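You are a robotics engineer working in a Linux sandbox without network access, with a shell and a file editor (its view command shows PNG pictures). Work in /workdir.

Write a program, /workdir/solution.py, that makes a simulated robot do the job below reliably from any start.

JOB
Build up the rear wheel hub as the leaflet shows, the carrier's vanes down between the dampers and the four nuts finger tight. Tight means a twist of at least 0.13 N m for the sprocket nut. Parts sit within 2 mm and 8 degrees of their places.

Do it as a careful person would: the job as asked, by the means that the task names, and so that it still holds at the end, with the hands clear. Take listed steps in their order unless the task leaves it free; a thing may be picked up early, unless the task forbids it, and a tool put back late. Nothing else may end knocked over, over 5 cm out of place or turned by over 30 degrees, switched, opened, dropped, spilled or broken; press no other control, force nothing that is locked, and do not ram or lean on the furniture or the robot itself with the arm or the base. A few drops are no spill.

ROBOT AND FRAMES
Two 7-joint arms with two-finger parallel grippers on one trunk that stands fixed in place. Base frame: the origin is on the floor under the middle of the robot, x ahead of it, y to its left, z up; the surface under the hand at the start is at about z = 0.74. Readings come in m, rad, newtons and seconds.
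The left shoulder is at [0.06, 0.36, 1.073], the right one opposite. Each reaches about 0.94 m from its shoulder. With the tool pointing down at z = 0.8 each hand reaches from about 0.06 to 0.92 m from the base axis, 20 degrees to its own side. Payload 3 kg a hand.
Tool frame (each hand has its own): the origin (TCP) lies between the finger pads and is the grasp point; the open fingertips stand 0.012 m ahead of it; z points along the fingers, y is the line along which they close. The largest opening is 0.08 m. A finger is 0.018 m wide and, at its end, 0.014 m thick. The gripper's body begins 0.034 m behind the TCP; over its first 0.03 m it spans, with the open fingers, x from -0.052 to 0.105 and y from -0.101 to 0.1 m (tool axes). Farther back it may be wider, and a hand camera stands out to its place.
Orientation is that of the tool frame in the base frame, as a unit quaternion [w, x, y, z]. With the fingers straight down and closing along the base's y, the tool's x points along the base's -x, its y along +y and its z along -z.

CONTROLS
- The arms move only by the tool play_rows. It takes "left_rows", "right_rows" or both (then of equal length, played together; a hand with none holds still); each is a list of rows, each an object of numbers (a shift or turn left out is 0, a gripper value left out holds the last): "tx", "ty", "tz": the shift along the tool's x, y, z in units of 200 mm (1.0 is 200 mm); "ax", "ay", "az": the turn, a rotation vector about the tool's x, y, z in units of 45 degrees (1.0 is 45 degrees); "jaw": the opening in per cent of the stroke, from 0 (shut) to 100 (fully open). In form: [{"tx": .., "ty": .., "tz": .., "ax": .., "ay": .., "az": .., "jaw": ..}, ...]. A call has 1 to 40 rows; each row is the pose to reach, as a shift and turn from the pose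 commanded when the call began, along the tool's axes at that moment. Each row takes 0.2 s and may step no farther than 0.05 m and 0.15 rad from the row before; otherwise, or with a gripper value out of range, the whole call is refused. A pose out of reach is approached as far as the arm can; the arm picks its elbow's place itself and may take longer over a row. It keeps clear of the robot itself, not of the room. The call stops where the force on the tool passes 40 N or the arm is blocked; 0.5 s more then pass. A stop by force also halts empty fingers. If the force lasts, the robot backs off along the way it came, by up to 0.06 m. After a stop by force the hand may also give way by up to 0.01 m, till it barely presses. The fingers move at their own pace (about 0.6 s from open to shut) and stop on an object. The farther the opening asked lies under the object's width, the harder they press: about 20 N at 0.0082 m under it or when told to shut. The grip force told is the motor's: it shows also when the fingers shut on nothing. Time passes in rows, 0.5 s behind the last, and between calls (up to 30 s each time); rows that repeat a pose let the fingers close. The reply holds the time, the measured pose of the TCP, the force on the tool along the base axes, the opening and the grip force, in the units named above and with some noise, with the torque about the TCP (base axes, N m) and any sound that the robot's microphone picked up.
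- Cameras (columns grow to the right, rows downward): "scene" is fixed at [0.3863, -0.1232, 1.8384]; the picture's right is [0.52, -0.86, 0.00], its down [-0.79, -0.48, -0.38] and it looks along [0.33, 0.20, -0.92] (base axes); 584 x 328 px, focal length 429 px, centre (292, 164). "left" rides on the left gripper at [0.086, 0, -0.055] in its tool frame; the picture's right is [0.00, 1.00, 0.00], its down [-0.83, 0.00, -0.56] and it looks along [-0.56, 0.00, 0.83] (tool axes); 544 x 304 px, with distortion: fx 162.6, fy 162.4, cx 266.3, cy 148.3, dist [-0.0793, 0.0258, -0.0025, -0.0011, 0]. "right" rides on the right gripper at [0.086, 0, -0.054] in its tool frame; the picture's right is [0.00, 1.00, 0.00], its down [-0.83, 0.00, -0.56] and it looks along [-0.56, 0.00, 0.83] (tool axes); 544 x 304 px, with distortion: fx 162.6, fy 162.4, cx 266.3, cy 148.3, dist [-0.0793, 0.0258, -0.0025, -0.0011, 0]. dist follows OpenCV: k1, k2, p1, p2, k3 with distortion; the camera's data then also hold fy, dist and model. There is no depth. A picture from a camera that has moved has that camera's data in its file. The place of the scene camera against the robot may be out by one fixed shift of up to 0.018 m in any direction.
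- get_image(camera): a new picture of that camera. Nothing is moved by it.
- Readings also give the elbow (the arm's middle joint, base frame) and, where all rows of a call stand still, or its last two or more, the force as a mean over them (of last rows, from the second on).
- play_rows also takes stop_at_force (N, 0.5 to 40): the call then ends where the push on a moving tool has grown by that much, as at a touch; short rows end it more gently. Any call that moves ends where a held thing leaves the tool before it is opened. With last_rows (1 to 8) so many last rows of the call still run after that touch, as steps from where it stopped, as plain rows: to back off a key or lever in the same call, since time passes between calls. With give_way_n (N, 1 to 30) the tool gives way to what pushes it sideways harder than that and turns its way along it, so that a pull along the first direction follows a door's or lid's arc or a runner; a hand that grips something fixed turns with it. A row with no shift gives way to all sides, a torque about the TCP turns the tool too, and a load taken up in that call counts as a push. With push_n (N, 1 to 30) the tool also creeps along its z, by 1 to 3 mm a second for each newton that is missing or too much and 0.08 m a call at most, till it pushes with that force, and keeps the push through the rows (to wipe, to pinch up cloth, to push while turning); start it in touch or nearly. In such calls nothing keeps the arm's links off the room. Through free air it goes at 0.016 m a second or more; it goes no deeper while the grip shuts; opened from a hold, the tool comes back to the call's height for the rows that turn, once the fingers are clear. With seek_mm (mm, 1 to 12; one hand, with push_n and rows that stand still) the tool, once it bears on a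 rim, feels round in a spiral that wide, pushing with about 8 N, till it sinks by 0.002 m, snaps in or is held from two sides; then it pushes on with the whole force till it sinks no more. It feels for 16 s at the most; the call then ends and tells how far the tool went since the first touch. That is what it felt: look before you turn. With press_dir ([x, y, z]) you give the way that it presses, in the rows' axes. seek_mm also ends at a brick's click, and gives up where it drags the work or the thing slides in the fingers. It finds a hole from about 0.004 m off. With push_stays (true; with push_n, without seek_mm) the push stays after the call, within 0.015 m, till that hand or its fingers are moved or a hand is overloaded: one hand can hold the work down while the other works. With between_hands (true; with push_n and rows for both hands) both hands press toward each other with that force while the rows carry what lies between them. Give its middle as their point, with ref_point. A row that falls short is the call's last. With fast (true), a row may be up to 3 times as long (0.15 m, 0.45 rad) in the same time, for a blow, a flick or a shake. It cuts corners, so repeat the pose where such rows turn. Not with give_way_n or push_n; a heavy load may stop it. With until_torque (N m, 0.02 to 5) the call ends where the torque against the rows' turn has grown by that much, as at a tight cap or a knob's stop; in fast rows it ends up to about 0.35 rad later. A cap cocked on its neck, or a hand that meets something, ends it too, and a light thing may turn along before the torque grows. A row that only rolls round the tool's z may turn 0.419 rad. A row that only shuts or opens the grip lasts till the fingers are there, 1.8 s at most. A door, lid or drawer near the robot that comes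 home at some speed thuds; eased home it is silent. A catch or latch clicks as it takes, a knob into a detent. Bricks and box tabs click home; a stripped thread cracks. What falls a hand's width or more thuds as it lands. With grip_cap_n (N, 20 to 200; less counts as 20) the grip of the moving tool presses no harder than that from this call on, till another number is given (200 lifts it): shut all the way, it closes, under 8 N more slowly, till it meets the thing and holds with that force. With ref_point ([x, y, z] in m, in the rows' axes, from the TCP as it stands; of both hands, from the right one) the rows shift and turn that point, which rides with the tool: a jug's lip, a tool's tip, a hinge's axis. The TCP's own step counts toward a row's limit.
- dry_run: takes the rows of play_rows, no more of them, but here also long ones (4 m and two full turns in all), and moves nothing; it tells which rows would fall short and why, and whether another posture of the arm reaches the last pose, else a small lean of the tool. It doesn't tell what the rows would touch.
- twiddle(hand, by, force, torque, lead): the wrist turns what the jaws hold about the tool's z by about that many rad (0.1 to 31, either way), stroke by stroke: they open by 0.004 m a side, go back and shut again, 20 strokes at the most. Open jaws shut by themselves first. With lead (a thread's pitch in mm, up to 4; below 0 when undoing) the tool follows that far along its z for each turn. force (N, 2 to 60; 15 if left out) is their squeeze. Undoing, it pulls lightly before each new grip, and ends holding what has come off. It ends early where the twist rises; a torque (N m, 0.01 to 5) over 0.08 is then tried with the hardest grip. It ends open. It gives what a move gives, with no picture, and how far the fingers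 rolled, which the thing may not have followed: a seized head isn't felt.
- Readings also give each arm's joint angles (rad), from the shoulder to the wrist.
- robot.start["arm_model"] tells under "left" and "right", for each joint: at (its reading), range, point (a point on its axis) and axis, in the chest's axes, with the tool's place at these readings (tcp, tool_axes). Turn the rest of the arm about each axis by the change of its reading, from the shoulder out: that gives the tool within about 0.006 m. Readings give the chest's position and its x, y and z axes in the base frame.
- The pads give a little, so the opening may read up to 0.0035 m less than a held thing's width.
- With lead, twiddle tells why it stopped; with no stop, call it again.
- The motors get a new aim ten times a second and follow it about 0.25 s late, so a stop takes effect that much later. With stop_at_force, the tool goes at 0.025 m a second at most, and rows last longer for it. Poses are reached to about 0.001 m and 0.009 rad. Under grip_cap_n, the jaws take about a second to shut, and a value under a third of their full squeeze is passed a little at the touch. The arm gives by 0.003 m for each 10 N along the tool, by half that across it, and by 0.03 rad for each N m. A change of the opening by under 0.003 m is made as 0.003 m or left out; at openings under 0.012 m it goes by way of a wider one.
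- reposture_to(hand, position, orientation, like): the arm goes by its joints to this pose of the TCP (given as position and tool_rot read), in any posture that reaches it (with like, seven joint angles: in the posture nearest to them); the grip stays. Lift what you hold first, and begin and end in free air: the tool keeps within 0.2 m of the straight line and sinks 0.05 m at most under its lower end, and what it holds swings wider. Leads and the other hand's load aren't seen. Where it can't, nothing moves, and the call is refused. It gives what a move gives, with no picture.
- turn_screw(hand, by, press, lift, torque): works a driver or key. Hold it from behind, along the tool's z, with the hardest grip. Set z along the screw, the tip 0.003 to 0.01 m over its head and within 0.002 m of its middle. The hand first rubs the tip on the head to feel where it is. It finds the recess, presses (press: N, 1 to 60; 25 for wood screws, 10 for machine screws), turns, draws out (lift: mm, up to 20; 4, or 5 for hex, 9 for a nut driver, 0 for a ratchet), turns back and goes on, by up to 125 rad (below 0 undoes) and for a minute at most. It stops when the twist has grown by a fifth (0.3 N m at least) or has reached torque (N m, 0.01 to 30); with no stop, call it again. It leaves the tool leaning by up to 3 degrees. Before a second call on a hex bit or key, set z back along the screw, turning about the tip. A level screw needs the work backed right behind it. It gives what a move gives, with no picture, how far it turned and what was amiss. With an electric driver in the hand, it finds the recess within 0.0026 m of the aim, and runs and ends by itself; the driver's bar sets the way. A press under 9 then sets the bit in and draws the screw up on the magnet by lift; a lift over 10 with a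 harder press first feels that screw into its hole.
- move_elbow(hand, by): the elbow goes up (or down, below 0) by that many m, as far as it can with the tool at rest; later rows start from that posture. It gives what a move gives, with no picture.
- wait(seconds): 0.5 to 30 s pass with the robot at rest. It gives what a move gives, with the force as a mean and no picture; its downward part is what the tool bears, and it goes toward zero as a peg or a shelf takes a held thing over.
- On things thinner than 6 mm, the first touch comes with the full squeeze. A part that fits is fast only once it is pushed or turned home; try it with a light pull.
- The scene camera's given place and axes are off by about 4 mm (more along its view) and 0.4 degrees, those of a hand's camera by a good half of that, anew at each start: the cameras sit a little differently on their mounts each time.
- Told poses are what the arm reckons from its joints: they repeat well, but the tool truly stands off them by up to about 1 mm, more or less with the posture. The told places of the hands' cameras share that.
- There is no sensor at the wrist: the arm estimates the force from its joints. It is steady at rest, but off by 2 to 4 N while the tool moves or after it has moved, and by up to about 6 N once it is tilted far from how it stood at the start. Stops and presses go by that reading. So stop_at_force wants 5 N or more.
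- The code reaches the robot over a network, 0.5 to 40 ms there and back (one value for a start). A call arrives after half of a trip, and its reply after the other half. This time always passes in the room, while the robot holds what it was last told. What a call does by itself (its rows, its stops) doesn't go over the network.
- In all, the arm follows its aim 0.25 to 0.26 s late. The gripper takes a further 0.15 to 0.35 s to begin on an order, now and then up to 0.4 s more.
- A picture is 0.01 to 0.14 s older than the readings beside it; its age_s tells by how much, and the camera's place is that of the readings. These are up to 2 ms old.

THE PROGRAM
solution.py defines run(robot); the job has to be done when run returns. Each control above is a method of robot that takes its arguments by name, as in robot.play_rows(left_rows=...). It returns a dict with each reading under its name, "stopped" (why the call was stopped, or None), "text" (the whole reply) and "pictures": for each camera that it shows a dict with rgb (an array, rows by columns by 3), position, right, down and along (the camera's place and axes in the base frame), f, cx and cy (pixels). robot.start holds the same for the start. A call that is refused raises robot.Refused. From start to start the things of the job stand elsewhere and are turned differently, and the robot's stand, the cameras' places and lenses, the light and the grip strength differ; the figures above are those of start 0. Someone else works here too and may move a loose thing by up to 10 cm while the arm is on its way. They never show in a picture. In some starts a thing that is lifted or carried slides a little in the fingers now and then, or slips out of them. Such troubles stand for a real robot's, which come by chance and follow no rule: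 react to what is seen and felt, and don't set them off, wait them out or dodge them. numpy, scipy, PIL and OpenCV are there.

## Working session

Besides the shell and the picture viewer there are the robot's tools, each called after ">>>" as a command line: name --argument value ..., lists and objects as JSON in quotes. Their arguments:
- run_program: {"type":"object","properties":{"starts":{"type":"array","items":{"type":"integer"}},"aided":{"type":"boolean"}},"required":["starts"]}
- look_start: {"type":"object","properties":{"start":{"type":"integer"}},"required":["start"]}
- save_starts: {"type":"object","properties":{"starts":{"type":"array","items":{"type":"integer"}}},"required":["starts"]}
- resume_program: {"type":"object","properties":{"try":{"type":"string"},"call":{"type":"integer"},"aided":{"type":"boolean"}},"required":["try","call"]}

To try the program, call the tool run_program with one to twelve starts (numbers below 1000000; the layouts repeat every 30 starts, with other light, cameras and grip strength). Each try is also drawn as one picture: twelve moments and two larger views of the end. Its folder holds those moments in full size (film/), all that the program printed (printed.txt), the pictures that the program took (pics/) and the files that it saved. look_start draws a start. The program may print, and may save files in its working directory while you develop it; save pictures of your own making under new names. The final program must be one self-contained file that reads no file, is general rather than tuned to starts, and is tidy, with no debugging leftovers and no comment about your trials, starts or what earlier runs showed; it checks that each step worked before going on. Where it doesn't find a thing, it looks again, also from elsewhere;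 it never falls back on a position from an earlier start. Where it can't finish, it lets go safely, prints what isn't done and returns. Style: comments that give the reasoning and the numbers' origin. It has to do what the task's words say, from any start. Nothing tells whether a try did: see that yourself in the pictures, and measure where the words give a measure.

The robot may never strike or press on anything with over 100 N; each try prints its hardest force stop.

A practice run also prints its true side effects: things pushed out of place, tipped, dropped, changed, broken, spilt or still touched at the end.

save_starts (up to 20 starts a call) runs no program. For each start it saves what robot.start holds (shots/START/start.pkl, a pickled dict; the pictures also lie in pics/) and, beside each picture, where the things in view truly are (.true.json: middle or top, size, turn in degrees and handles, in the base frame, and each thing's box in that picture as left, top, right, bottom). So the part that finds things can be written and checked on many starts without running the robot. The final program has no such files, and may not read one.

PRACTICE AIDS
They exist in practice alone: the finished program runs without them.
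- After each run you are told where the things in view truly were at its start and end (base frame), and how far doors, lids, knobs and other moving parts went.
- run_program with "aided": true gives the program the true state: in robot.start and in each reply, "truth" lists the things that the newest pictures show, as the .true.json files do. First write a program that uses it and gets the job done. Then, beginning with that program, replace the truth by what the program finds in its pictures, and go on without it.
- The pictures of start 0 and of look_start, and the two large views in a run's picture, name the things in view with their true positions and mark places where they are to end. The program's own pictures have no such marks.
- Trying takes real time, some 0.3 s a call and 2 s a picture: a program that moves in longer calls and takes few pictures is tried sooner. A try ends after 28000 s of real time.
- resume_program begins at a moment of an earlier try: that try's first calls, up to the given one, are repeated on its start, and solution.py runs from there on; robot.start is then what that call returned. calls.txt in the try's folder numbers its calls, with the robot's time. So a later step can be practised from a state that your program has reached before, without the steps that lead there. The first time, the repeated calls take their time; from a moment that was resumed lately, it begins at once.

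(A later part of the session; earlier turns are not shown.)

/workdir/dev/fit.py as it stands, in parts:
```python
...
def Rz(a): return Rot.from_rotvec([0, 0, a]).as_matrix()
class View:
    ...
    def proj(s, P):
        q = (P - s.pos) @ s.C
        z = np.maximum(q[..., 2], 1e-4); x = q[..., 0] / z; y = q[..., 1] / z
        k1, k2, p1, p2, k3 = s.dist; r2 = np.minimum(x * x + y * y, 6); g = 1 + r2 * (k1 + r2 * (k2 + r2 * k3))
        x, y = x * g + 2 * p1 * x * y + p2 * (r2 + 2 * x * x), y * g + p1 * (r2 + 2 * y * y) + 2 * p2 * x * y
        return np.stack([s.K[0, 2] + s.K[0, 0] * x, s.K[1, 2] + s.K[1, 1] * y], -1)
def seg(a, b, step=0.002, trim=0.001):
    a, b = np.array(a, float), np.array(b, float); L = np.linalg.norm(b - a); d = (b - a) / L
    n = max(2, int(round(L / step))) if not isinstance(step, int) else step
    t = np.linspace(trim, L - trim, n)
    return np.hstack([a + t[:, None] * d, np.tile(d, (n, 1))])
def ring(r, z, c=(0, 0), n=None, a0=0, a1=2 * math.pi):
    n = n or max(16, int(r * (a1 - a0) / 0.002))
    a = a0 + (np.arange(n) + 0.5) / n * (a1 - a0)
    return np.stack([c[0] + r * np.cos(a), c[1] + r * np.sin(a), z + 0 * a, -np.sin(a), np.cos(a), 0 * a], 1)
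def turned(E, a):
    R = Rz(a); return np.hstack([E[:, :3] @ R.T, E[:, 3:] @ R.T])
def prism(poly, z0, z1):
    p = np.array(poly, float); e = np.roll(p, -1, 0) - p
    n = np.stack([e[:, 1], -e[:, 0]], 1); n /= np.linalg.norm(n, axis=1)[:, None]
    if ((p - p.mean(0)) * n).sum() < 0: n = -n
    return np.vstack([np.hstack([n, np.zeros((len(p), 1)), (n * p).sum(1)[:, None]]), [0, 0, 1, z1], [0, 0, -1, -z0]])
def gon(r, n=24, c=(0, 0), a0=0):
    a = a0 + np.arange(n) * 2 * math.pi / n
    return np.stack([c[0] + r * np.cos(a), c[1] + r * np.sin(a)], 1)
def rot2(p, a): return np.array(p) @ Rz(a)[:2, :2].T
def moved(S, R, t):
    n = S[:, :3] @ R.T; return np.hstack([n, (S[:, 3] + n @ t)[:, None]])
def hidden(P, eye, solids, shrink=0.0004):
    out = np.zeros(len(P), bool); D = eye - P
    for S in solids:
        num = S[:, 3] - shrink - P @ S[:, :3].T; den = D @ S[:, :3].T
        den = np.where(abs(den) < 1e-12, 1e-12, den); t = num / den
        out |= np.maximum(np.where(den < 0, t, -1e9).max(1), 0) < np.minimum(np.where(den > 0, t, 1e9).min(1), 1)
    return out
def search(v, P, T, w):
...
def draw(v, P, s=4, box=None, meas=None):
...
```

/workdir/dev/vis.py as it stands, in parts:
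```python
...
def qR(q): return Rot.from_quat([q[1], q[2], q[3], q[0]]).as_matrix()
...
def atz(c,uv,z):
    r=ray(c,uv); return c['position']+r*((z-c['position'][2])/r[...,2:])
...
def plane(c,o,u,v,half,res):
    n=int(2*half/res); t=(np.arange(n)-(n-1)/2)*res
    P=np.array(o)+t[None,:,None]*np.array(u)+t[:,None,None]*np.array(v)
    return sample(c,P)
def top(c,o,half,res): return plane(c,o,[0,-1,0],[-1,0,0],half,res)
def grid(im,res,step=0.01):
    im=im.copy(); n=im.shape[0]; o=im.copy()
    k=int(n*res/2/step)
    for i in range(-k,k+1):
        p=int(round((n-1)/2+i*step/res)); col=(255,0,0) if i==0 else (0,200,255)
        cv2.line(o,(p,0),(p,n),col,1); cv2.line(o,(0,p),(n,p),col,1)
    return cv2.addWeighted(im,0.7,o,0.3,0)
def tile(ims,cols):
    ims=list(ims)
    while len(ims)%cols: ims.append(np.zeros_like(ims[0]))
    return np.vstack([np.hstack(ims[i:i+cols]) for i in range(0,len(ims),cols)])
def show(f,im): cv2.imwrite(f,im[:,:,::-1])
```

View /workdir/tmp/a.png

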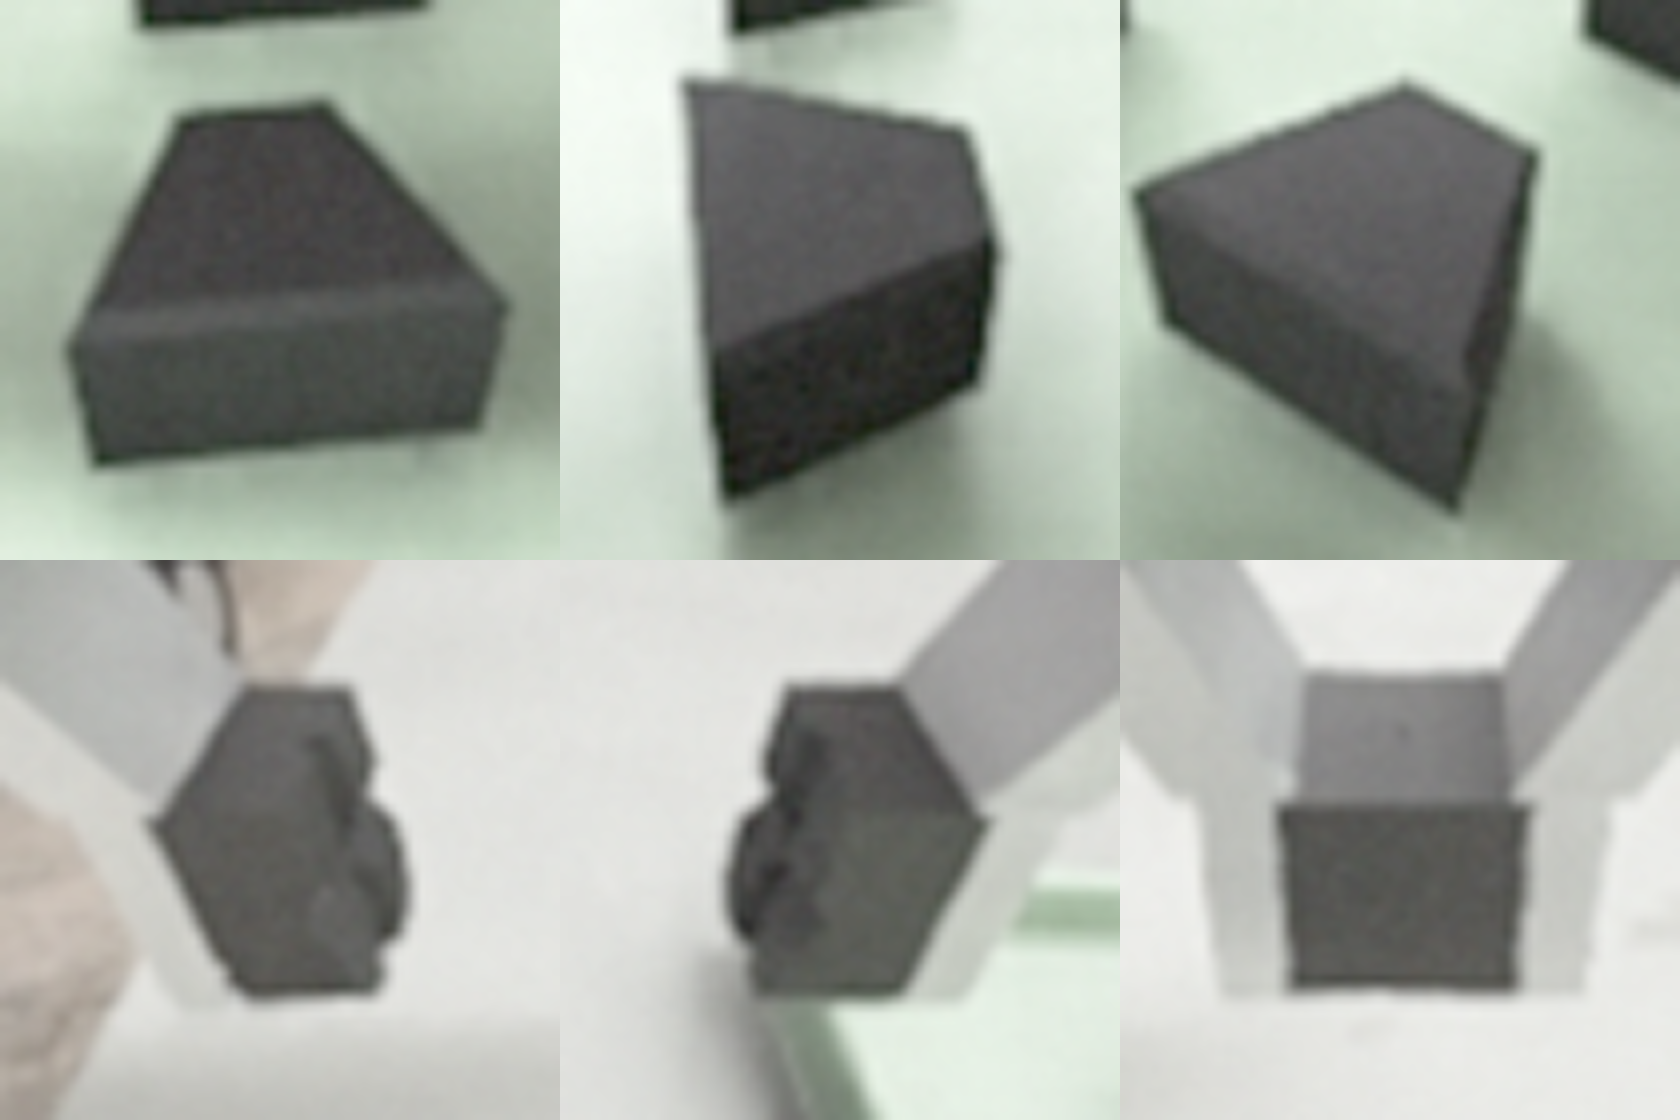

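```bash
cd /workdir; cat >> dev/fit.py <<'EOF'
from scipy.spatial import ConvexHull
def plain(E): return np.hstack([E, np.zeros((len(E), 6))])
def outline(poly_list, counts=None, step=0.002):
    """loops: list of (poly, z) with equal vertex count, bottom to top; silhouette edges"""
    V = np.array([np.hstack([np.array(p, float), np.full((len(p), 1), z)]) for p, z in poly_list]); L, n = V.shape[:2]
    cen = V.reshape(-1, 3).mean(0)
    def face(l, i):
        if l < 0: return np.array([0, 0, -1.])
        if l >= L - 1: return np.array([0, 0, 1.])
        a, b, c = V[l, i % n], V[l, (i + 1) % n], V[l + 1, i % n]
        f = np.cross(b - a, c - a); f /= np.linalg.norm(f)
        return f if f @ (a - cen) > 0 else -f
    E = []; S = [np.r_[0, 0, -1, -V[0, 0, 2]], np.r_[0, 0, 1, V[-1, 0, 2]]]
    for l in range(L):
        for i in range(n):
            e = seg(V[l, i], V[l, (i + 1) % n], counts[0], 0.15 * np.linalg.norm(V[l, i] - V[l, (i + 1) % n]))
            E.append(np.hstack([e, np.tile(np.r_[face(l - 1, i), face(l, i)], (len(e), 1))]))
            if l < L - 1:
                S.append(np.r_[face(l, i), face(l, i) @ V[l, i]])
                e = seg(V[l, i], V[l + 1, i], counts[1] if l == 0 else 2, 0.15 * np.linalg.norm(V[l, i] - V[l + 1, i]))
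                E.append(np.hstack([e, np.tile(np.r_[face(l, i - 1), face(l, i)], (len(e), 1))]))
    return np.vstack(E), np.array(S)
def soft(r, c): return np.sign(r) * c * np.sqrt(np.log1p((r / c) ** 2))
def visible(E, R, t, eye, solids):
    P = E[:, :3] @ R.T + t; e = (eye - t) @ R - E[:, :3]
    sil = (e * E[:, 6:9]).sum(1) * (e * E[:, 9:12]).sum(1) <= 0
    return sil & ~hidden(P, eye, solids)
def fingers(view_tool_R, view_tool_p, w):
    S = []
    for sg in (1, -1):
        S.append(moved(prism([[-0.011, sg * (w / 2 - 0.002)], [0.011, sg * (w / 2 - 0.002)], [0.011, sg * (w / 2 + 0.03)], [-0.011, sg * (w / 2 + 0.03)]], -0.04, 0.012), view_tool_R, view_tool_p))
    return S
from scipy.optimize import least_squares
from vis import qR, tile, show
def bundle(entries, objs, G, fixed=(), mount=None, ws=(3, 3, 2, 2, 1.5, 1.2), use=None):
    """objs: list of (builder, x,y,z,yaw,[view idx])"""
    keys = [k for k in G if k not in fixed]; nk = len(keys); no = len(objs); nv = len(entries)
    x = np.r_[[G[k] for k in keys], np.zeros(4 * no), np.zeros(6) if mount is None else mount, np.zeros(3 * nv)]
    base = [View(e['pic']) for e in entries]; C0 = [v.C.copy() for v in base]; P0 = [v.pos.copy() for v in base]
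    cache = {}
    def state(x):
        g = dict(G); g.update(zip(keys, x[:nk])); po = x[nk:nk + 4 * no].reshape(-1, 4); m = x[nk + 4 * no:nk + 4 * no + 6]; pv = x[nk + 4 * no + 6:].reshape(-1, 3)
        for v, C, P, d in zip(base, C0, P0, pv):
            v.pos = P + C @ m[:3] / 1000 + d / 1000; v.C = C @ Rot.from_rotvec(m[3:] / 1000).as_matrix()
        key = tuple(x[:nk])
        if key not in cache:
            if len(cache) > 200: cache.clear()
            cache[key] = {b: b({k: v / 1000 for k, v in g.items()}) for b in {o[0] for o in objs}}
        ms = cache[key]
        return g, po, m, pv, [(ms[o[0]], Rz(math.radians(o[4] + p[3])), np.array(o[1:4]) + p[:3] / 1000) for o, p in zip(objs, po)]
    for w in ws:
        g, po, m, pv, placed = state(x); obs = []
        sol = [moved(s, R, t) for (E, S), R, t in placed for s in S]
        for vi, (v, e) in enumerate(zip(base, entries)):
            h = e['cam']; fs = fingers(qR(e['last'][h + '_tool_rot']), np.array(e['last'][h + '_position']), e['last'][h + '_opening'])
            for oi, ((E, S), R, t) in enumerate(placed):
                if vi not in objs[oi][5]: continue
                ok = visible(E, R, t, v.pos, sol + fs)
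                mm, n, st = search(v, E[:, :3] @ R.T + t, E[:, 3:6] @ R.T, w); ok &= st > 3
                obs.append((vi, oi, ok, mm[ok], n[ok], np.sqrt(np.minimum(st[ok], 15) / 15)))
        def res(x):
            g, po, m, pv, placed = state(x); out = []
            for vi, oi, ok, mm, n, wt in obs:
                (E, S), R, t = placed[oi]
                out.append(soft(((base[vi].proj(E[ok, :3] @ R.T + t) - mm) * n).sum(1) * wt, 0.2 * w))
            m0 = 0 if mount is None else mount
            return np.concatenate(out + [(m - m0) * (np.r_[0.3, 0.3, 0.3, 0.1, 0.1, 0.1] if mount is None else 10), pv.ravel() * 3, po.ravel() * 0.1, [(g[k] - G[k]) * 0.2 for k in keys]])
        r = least_squares(res, x, max_nfev=4); x = r.x
    g, po, m, pv, placed = state(x)
    print({k: round(float(v), 2) for k, v in g.items()}, 'med', np.median(abs(r.fun)).round(3))
    for o, p in zip(objs, po): print(o[0].__name__, np.round(np.array(o[1:4]) * 1000 + p[:3], 2), round(o[4] + p[3], 2))
    print('mount', m.round(2), 'view shifts', pv.round(2).tolist())
    ims = {}
    for vi, oi, ok, mm, n, wt in obs:
        (E, S), R, t = placed[oi]
        if ok.sum(): ims[vi, oi] = (base[vi], E[ok, :3] @ R.T + t)
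    return ims
EOF
cat > dev/geo2.py <<'EOF'
import sys,pickle; sys.path.insert(0,'dev')
from fit import *
log=pickle.load(open('runs/008_start0/log.pkl','rb'))
def damper(g):
    def tr(ci,co,cs): return [[-g['L']/2+ci,-g['wi']/2+cs],[g['L']/2-co,-g['wo']/2+cs+co*0.414],[g['L']/2-co,g['wo']/2-cs-co*0.414],[-g['L']/2+ci,g['wi']/2-cs]]
    E,S=outline([(tr(0,0,0),0),(tr(0,0,0),g['h']-g['cz']),(tr(g['ci'],g['co'],g['cs']),g['h'])],(10,8)); return E,[S]
def nut(g):
    p=gon(g['af']/2/math.cos(math.pi/6),6); E,S=outline([(p,0),(p,g['nh'])],(4,4))
    return np.vstack([E,plain(ring(g['nr'],g['nh'],n=24))]),[S]
def washer(g):
    E,S=outline([(gon(g['wr'],32),0),(gon(g['wr'],32),g['wh'])],(2,2)); 
    return np.vstack([plain(ring(g['wr'],g['wh'],n=40)),plain(ring(g['wb'],g['wh'],n=24))]),[S]
from vis import atz
ent=log[8:18]
c=log[13]['pic']
def px(u,v): return np.array([543-(150+(u-561)/2.3),303-((v-561)/2.3)])
for uv in ((658,905),(801,886),(1037,938)): print(atz(c,px(*uv),0.755))
N=[atz(c,px(*uv),0.755) for uv in ((658,905),(801,886),(1037,938))]
G=dict(L=28,wi=16,wo=39,h=24,cz=2,ci=1,co=2,cs=1.5,af=17,nh=11,nr=5,wr=11,wb=5.4,wh=3)
objs=[(damper,.695,.311,.744,7,[0,1,2,3,4]),(damper,.695,.379,.744,-6,[0,1,2,3]),(damper,.695,.243,.744,-2,[0,1,3,4]),(damper,.627,.311,.744,7,[0,1,2]),
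 (washer,.825,.315,.752,0,[5,6,7,8,9]),(washer,.825,.375,.752,0,[6,7,8,9]),(washer,.825,.255,.752,0,[7,8,9])]
ims=bundle(ent,objs,G,fixed=('wh','af','nh','nr'),ws=(4,3,3,2,2,1.5,1.2))
out=[draw(*ims[k],8) for k in [(0,0),(1,0),(2,0),(4,0),(8,4),(7,4)]]
show('tmp/a.png',tile(out,3))
EOF
time python3 dev/geo2.py
```

```text
[0.76314611 0.37409491 0.755     ]
[0.77005827 0.33158721 0.755     ]
[0.75174462 0.26458052 0.755     ]
{'L': 27.69, 'wi': 16.09, 'wo': 39.21, 'h': 23.41, 'cz': 3.11, 'ci': 2.58, 'co': 3.18, 'cs': -1.24, 'af': 17.0, 'nh': 11.0, 'nr': 5.0, 'wr': 10.77, 'wb': 5.49, 'wh': 3.0} med 0.121
damper [694.15 310.42 746.03] 6.9
damper [694.27 378.76 746.5 ] -6.16
damper [694.02 241.96 745.95] -1.74
damper [625.78 310.41 745.91] 7.45
washer [824.25 314.14 752.33] -0.49
washer [824.37 374.29 752.35] -0.01
washer [824.14 253.61 752.17] -0.01
mount [ 0.25 -0.76  1.06 -1.79  4.55 -0.35] view shifts [[-0.07, -0.29, -0.0], [-0.01, 0.15, -0.04], [-0.09, 0.08, -0.15], [0.14, 0.03, 0.12], [0.03, 0.04, 0.07], [0.08, -0.06, 0.11], [-0.0, -0.04, 0.1], [-0.03, 0.16, 0.06], [0.1, -0.11, -0.18], [-0.14, 0.05, -0.09]]
real	0m12.746s
user	0m15.172s
sys	0m0.228s
```

View /workdir/tmp/a.png

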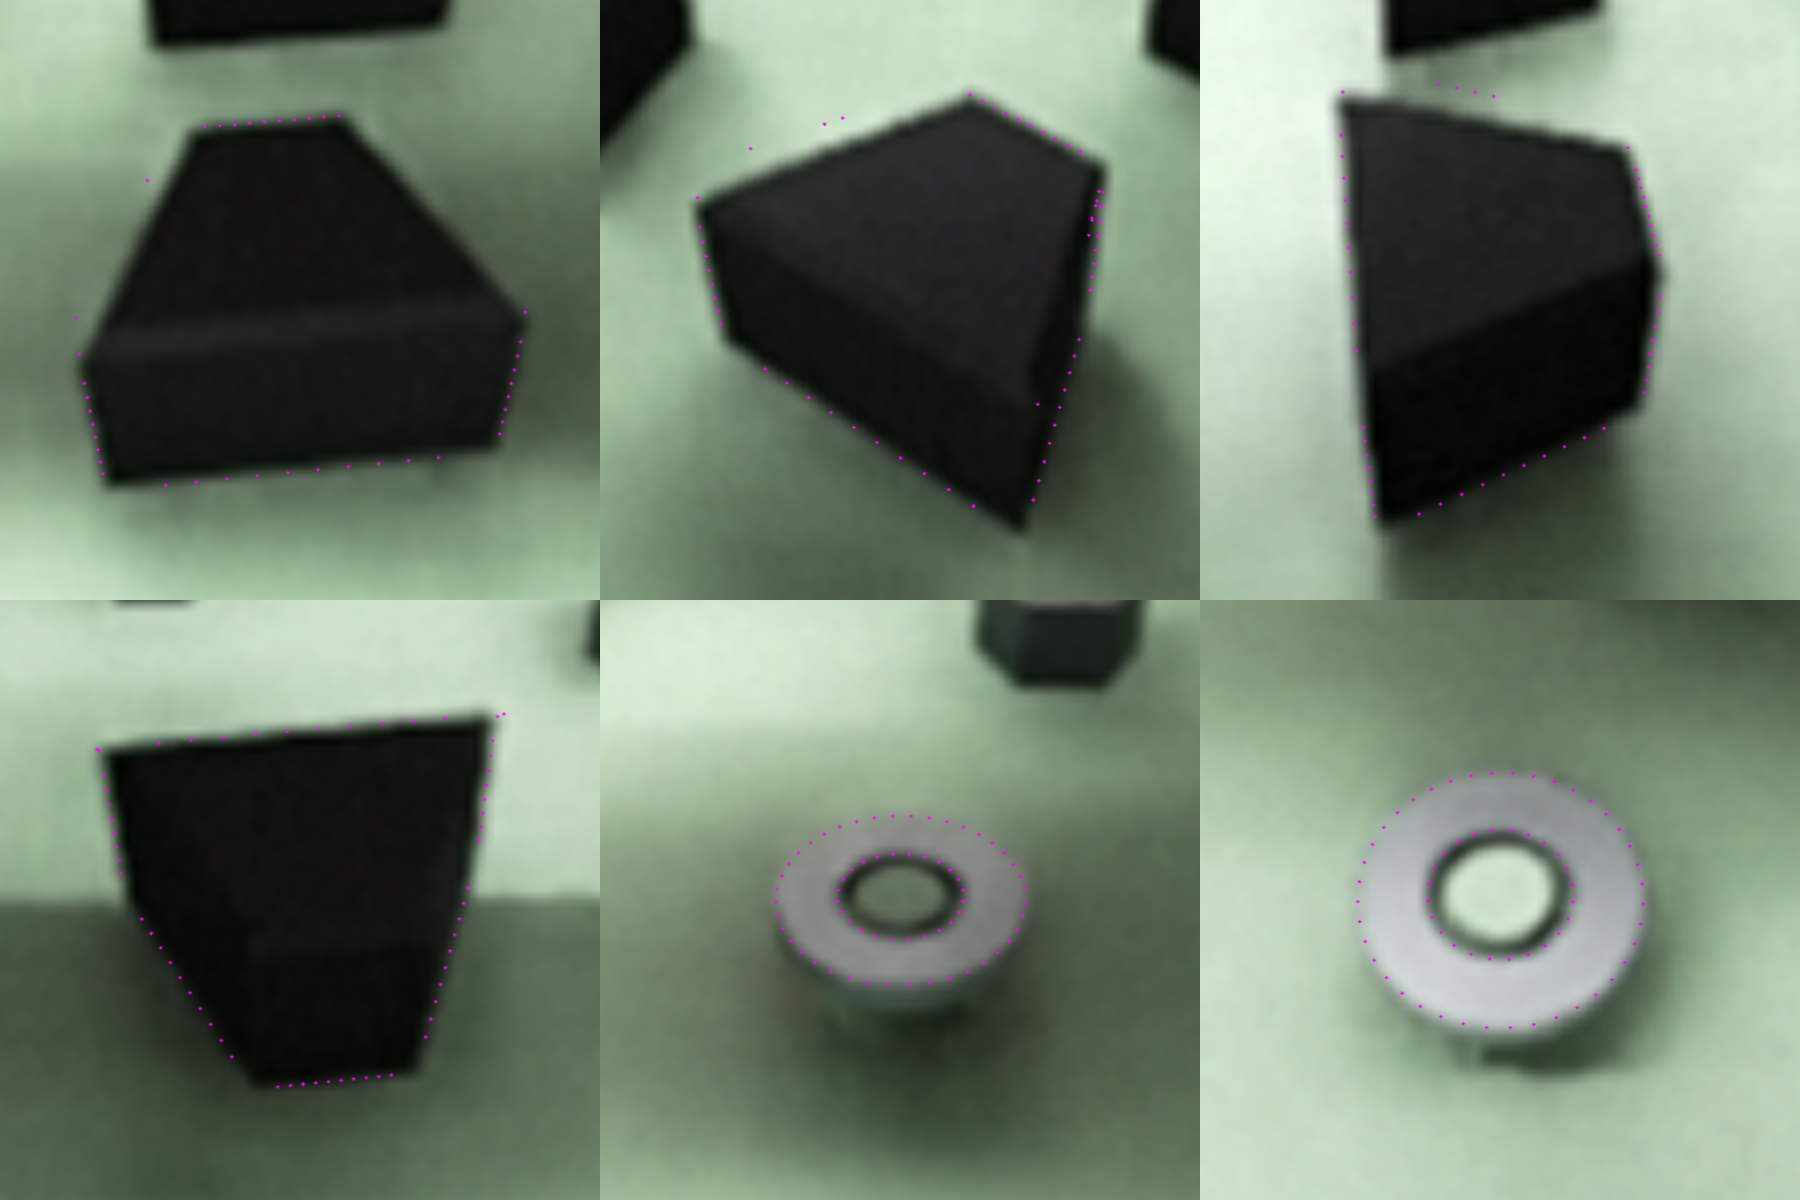

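```bash
cd /workdir; python3 - <<'EOF'
s=open('dev/geo2.py').read()
s=s.replace("cz=2,ci=1,co=2,cs=1.5","cz=3,ci=2.8,co=2.8,cs=3")
s=s.replace("-g['wi']/2+cs]","-g['wi']/2+cs-ci*0.414]").replace("g['wi']/2-cs]","g['wi']/2-cs+ci*0.414]")
s=s.replace("[7,8,9])]","[7,8,9]),(nut,N[0][0],N[0][1],.744,30,[5,6,7]),(nut,N[1][0],N[1][1],.744,0,[5,6,7]),(nut,N[2][0],N[2][1],.744,10,[5,6,7])]")
s=s.replace("fixed=('wh','af','nh','nr')","fixed=('wh',)").replace("[(0,0),(1,0),(2,0),(4,0),(8,4),(7,4)]","[(0,0),(1,0),(2,0),(5,7),(6,8),(7,9)]").replace("ws=(4,3,3","ws=(4,4,4,3,3")
open('dev/geo2.py','w').write(s)
EOF
python3 dev/geo2.py; python3 - <<'EOF'
import sys,pickle; sys.path.insert(0,'dev')
from vis import *
log=pickle.load(open('runs/008_start0/log.pkl','rb'))
im=cv2.imread('tmp/a.png'); cv2.imwrite('tmp/a.png',cv2.resize(im,None,fx=0.7,fy=0.7,interpolation=cv2.INTER_AREA))
ims=[grid(top(log[24]['pic'],[0.676,-0.152,0.768],0.09,0.00025),0.00025),grid(top(log[27]['pic'],[0.805,-0.284,0.770],0.09,0.00025),0.00025),
 grid(plane(log[34]['pic'],[0.676,-0.152,0.77],[1,0,0],[0,0,-1],0.09,0.00025),0.00025),grid(top(log[33]['pic'],[0.635,-0.308,0.758],0.03,0.00025/3),0.00025/3,0.005)]
show('tmp/b.png',tile(ims,2))
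EOF
```

```text
[0.76314611 0.37409491 0.755     ]
[0.77005827 0.33158721 0.755     ]
[0.75174462 0.26458052 0.755     ]
{'L': 27.74, 'wi': 16.03, 'wo': 39.21, 'h': 22.71, 'cz': 2.49, 'ci': 1.92, 'co': 2.32, 'cs': 2.12, 'af': 16.97, 'nh': 10.81, 'nr': 5.05, 'wr': 10.76, 'wb': 5.48, 'wh': 3.0} med 0.119
damper [694.12 310.44 745.98] 6.96
damper [694.21 378.74 746.29] -6.1
damper [694.09 241.98 745.93] -1.66
damper [625.88 310.51 746.18] 7.22
washer [824.28 314.17 752.24] 0.01
washer [824.36 374.35 752.29] 0.01
washer [824.24 253.72 752.08] -0.01
nut [762.09 374.45 744.88] 19.9
nut [769.07 332.31 744.83] -0.4
nut [751.03 266.04 744.76] -9.21
mount [ 0.34 -1.03  1.15 -3.53  3.59 -1.53] view shifts [[-0.06, -0.31, -0.02], [0.0, 0.16, -0.02], [-0.1, 0.06, -0.13], [0.14, 0.02, 0.09], [0.02, 0.08, 0.08], [0.03, -0.1, 0.09], [0.06, -0.06, 0.13], [-0.04, 0.19, 0.07], [0.08, -0.07, -0.19], [-0.13, 0.04, -0.11]]
```

View /workdir/tmp/a.png

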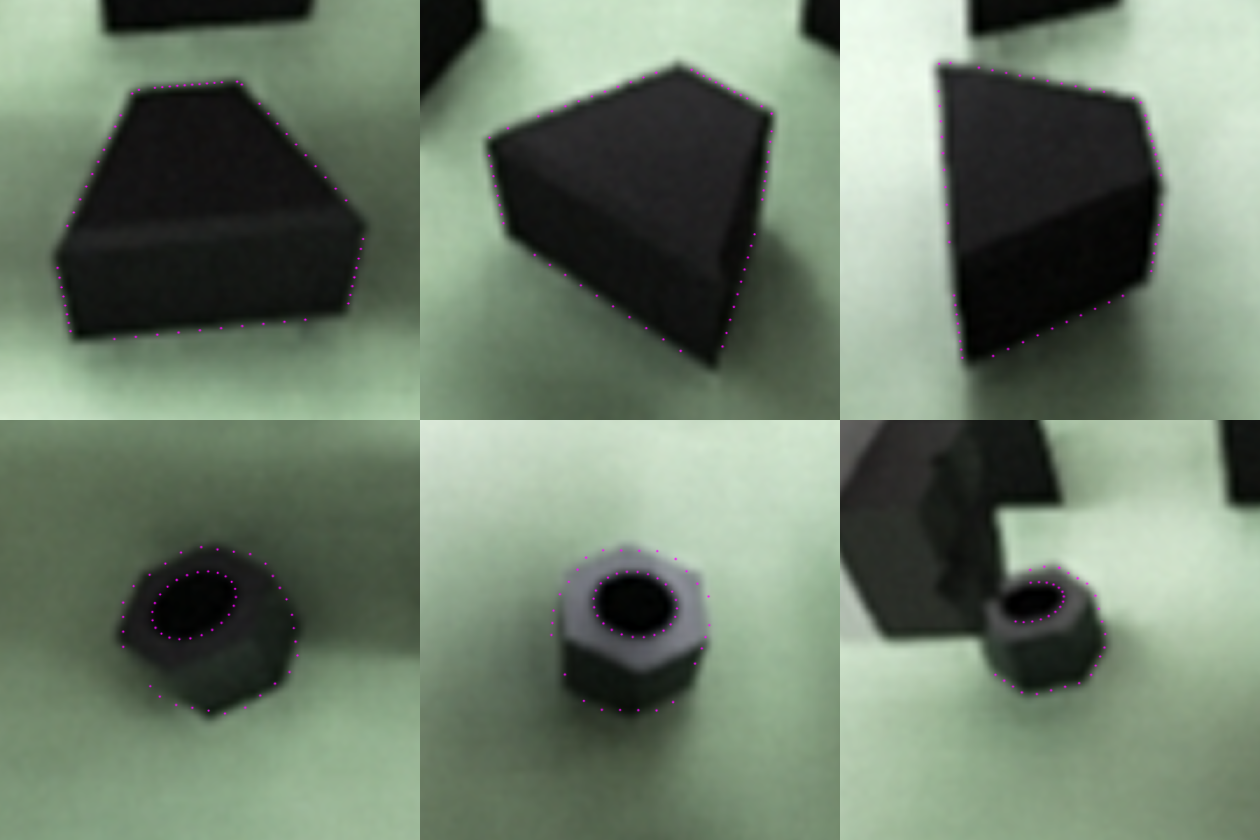

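View /workdir/tmp/b.png

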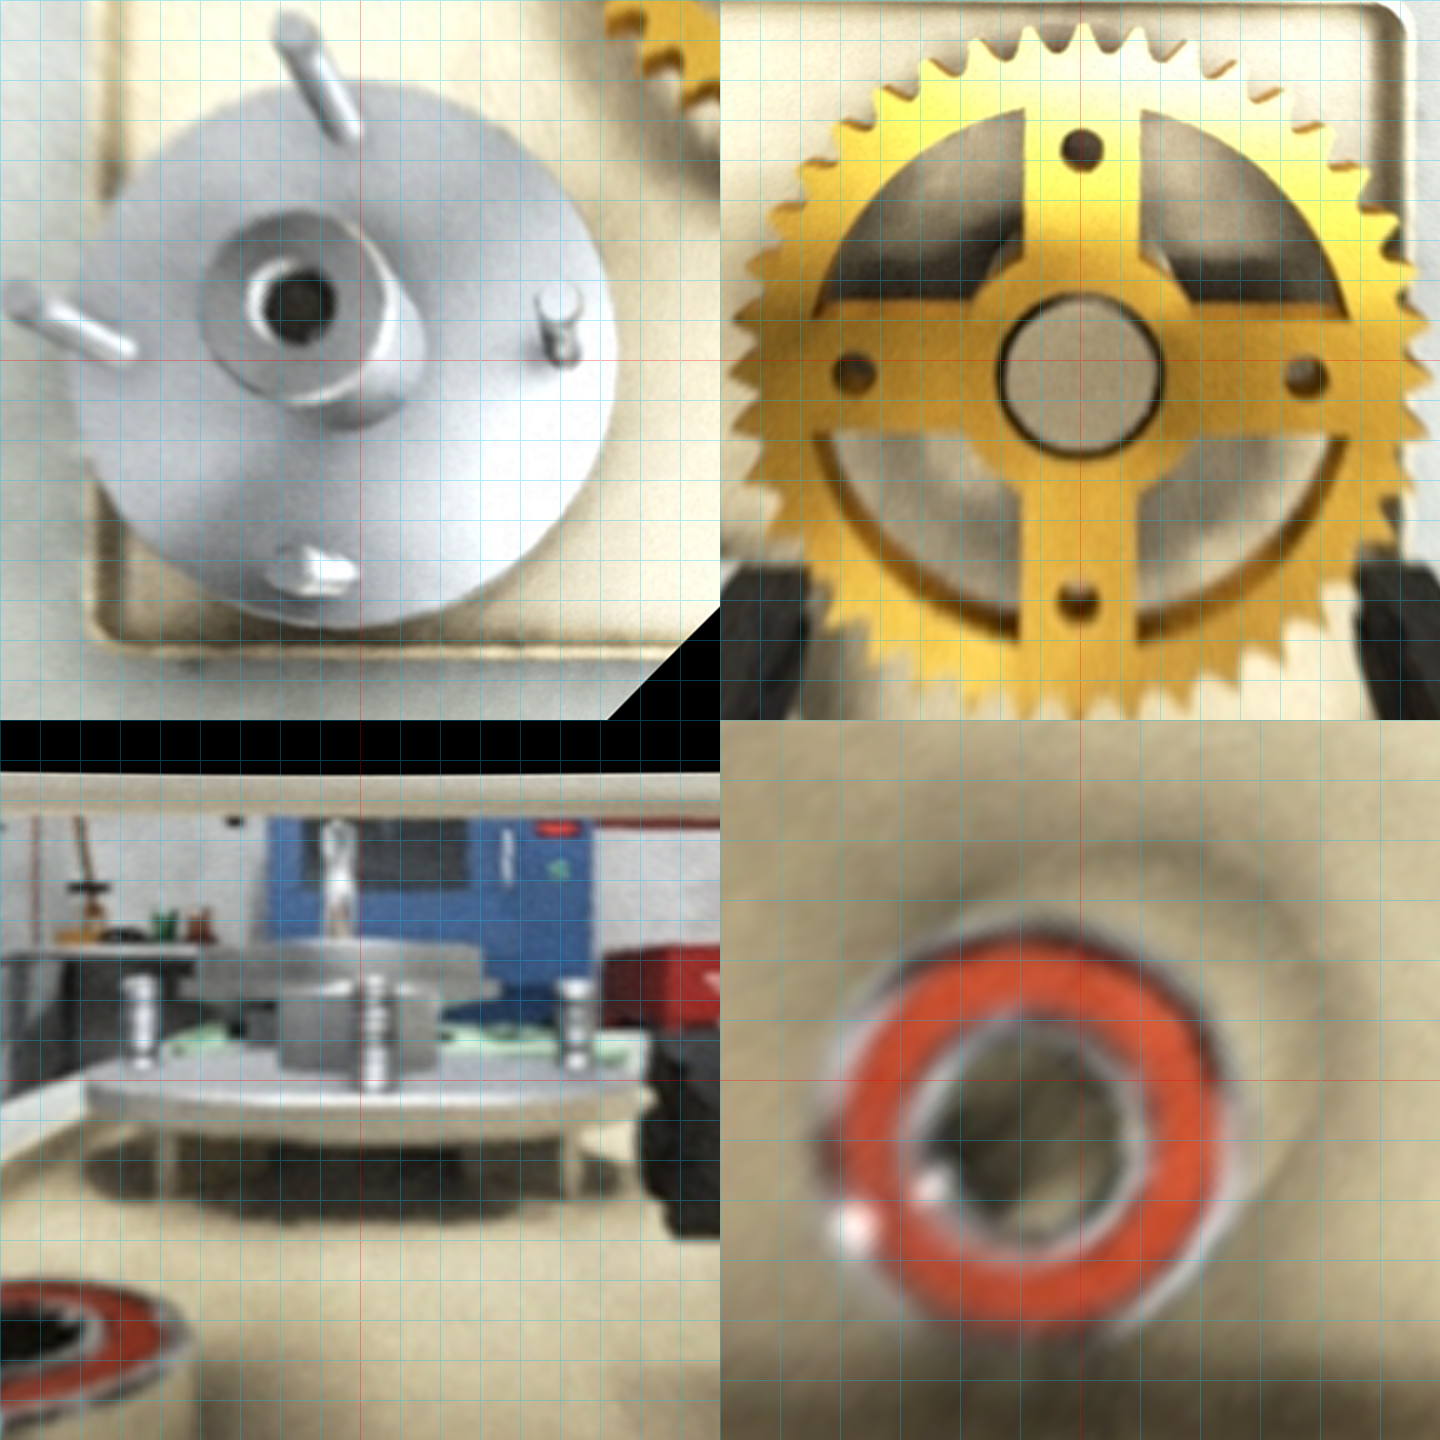

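```bash
cd /workdir; cat > dev/geo3.py <<'EOF'
import sys,pickle; sys.path.insert(0,'dev')
from fit import *
log=pickle.load(open('runs/008_start0/log.pkl','rb'))
def cyl(r,z0,z1,c=(0,0),n=24,k=(2,6)):
    return outline([(gon(r,n,c),z0),(gon(r,n,c),z1)],k)
def carrier(g):
    E=[plain(ring(g['cr'],0,n=150)),plain(ring(g['br'],g['bh'],n=50)),plain(ring(g['br'],0,n=50)),plain(ring(g['bb'],g['bh'],n=24))];S=[]
    e,s=cyl(g['br'],0,g['bh'],n=48);S.append(s);E.append(e[abs(e[:,5])>0.5])
    e,s=cyl(g['cr'],-g['ct'],0,n=60);S.append(s)
    for k in range(4):
        c=rot2([g['sr'],0],k*math.pi/2); e,s=cyl(g['st'],0,g['sh'],c);S.append(s);E.append(e[abs(e[:,5])>0.5]);E.append(plain(ring(g['st'],g['sh'],c,n=16)))
    return np.vstack(E),S
def sprocket(g):
    w=g['sw']/2;Q=[]
    for sg in(1,-1): Q.append(seg([0.031,sg*w,0],[0.06,sg*w,0],16))
    Q+=[ring(g['ri'],0,n=8,a0=math.radians(33),a1=math.radians(57)),ring(g['ro'],0,n=30,a0=math.radians(16),a1=math.radians(74)),ring(g['hr'],0,(g['hs'],0),n=16)]
    Q=np.vstack(Q)
    return plain(np.vstack([turned(Q,k*math.pi/2) for k in range(4)]+[ring(g['sb'],0,n=50)])),[]
def bearing(g):
    return plain(np.vstack([ring(g['r1'],0,n=40),ring(g['r2'],0,n=30)])),[]
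ent=log[23:36]
G=dict(cr=67,br=20,bh=20,bb=8,ct=8,sr=55,st=5,sh=22,sw=28,ri=30,ro=65,hr=5.5,hs=55,sb=20.5,r1=15.5,r2=10)
objs=[(carrier,.676,-.152,.768,0,[0,1,2,3,11]),(sprocket,.805,-.284,.770,0,[4,5,6,7]),(bearing,.635,-.308,.758,0,[8,9,10,11,12])]
ims=bundle(ent,objs,G,fixed=('ct',),ws=(6,5,4,4,3,3,2,2,1.5,1.2))
out=[draw(*ims[k],s) for k,s in [((0,0),4),((1,0),4),((11,0),4),((5,1),3),((8,2),8),((12,2),5)]]
show('tmp/a.png',cv2.resize(tile(out,3),None,fx=.85,fy=.85,interpolation=cv2.INTER_AREA))
EOF
time python3 dev/geo3.py
```

```text
{'cr': 67.42, 'br': 20.54, 'bh': 19.07, 'bb': 7.81, 'ct': 8.0, 'sr': 55.46, 'st': 4.98, 'sh': 20.8, 'sw': 29.36, 'ri': 32.48, 'ro': 66.63, 'hr': 4.03, 'hs': 55.48, 'sb': 19.5, 'r1': 13.14, 'r2': 12.73} med 0.211
carrier [ 676.32 -151.12  771.73] -0.23
sprocket [ 805.38 -283.11  769.62] -0.26
bearing [ 633.77 -308.34  758.36] 0.01
mount [-1.03 -1.64 -2.82 -3.36  0.08 -3.91] view shifts [[-0.05, 0.14, 0.08], [-0.02, -0.04, -0.01], [-0.03, 0.03, -0.09], [0.09, -0.16, -0.06], [-0.29, 0.06, 0.13], [0.28, 0.08, -0.08], [0.08, 0.09, -0.1], [-0.08, -0.23, 0.05], [0.05, 0.02, 0.03], [-0.04, 0.04, 0.04], [-0.09, 0.01, 0.08], [0.01, -0.12, -0.21], [0.09, 0.08, 0.15]]
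real	1m20.794s
user	1m24.268s
sys	0m0.269s
```

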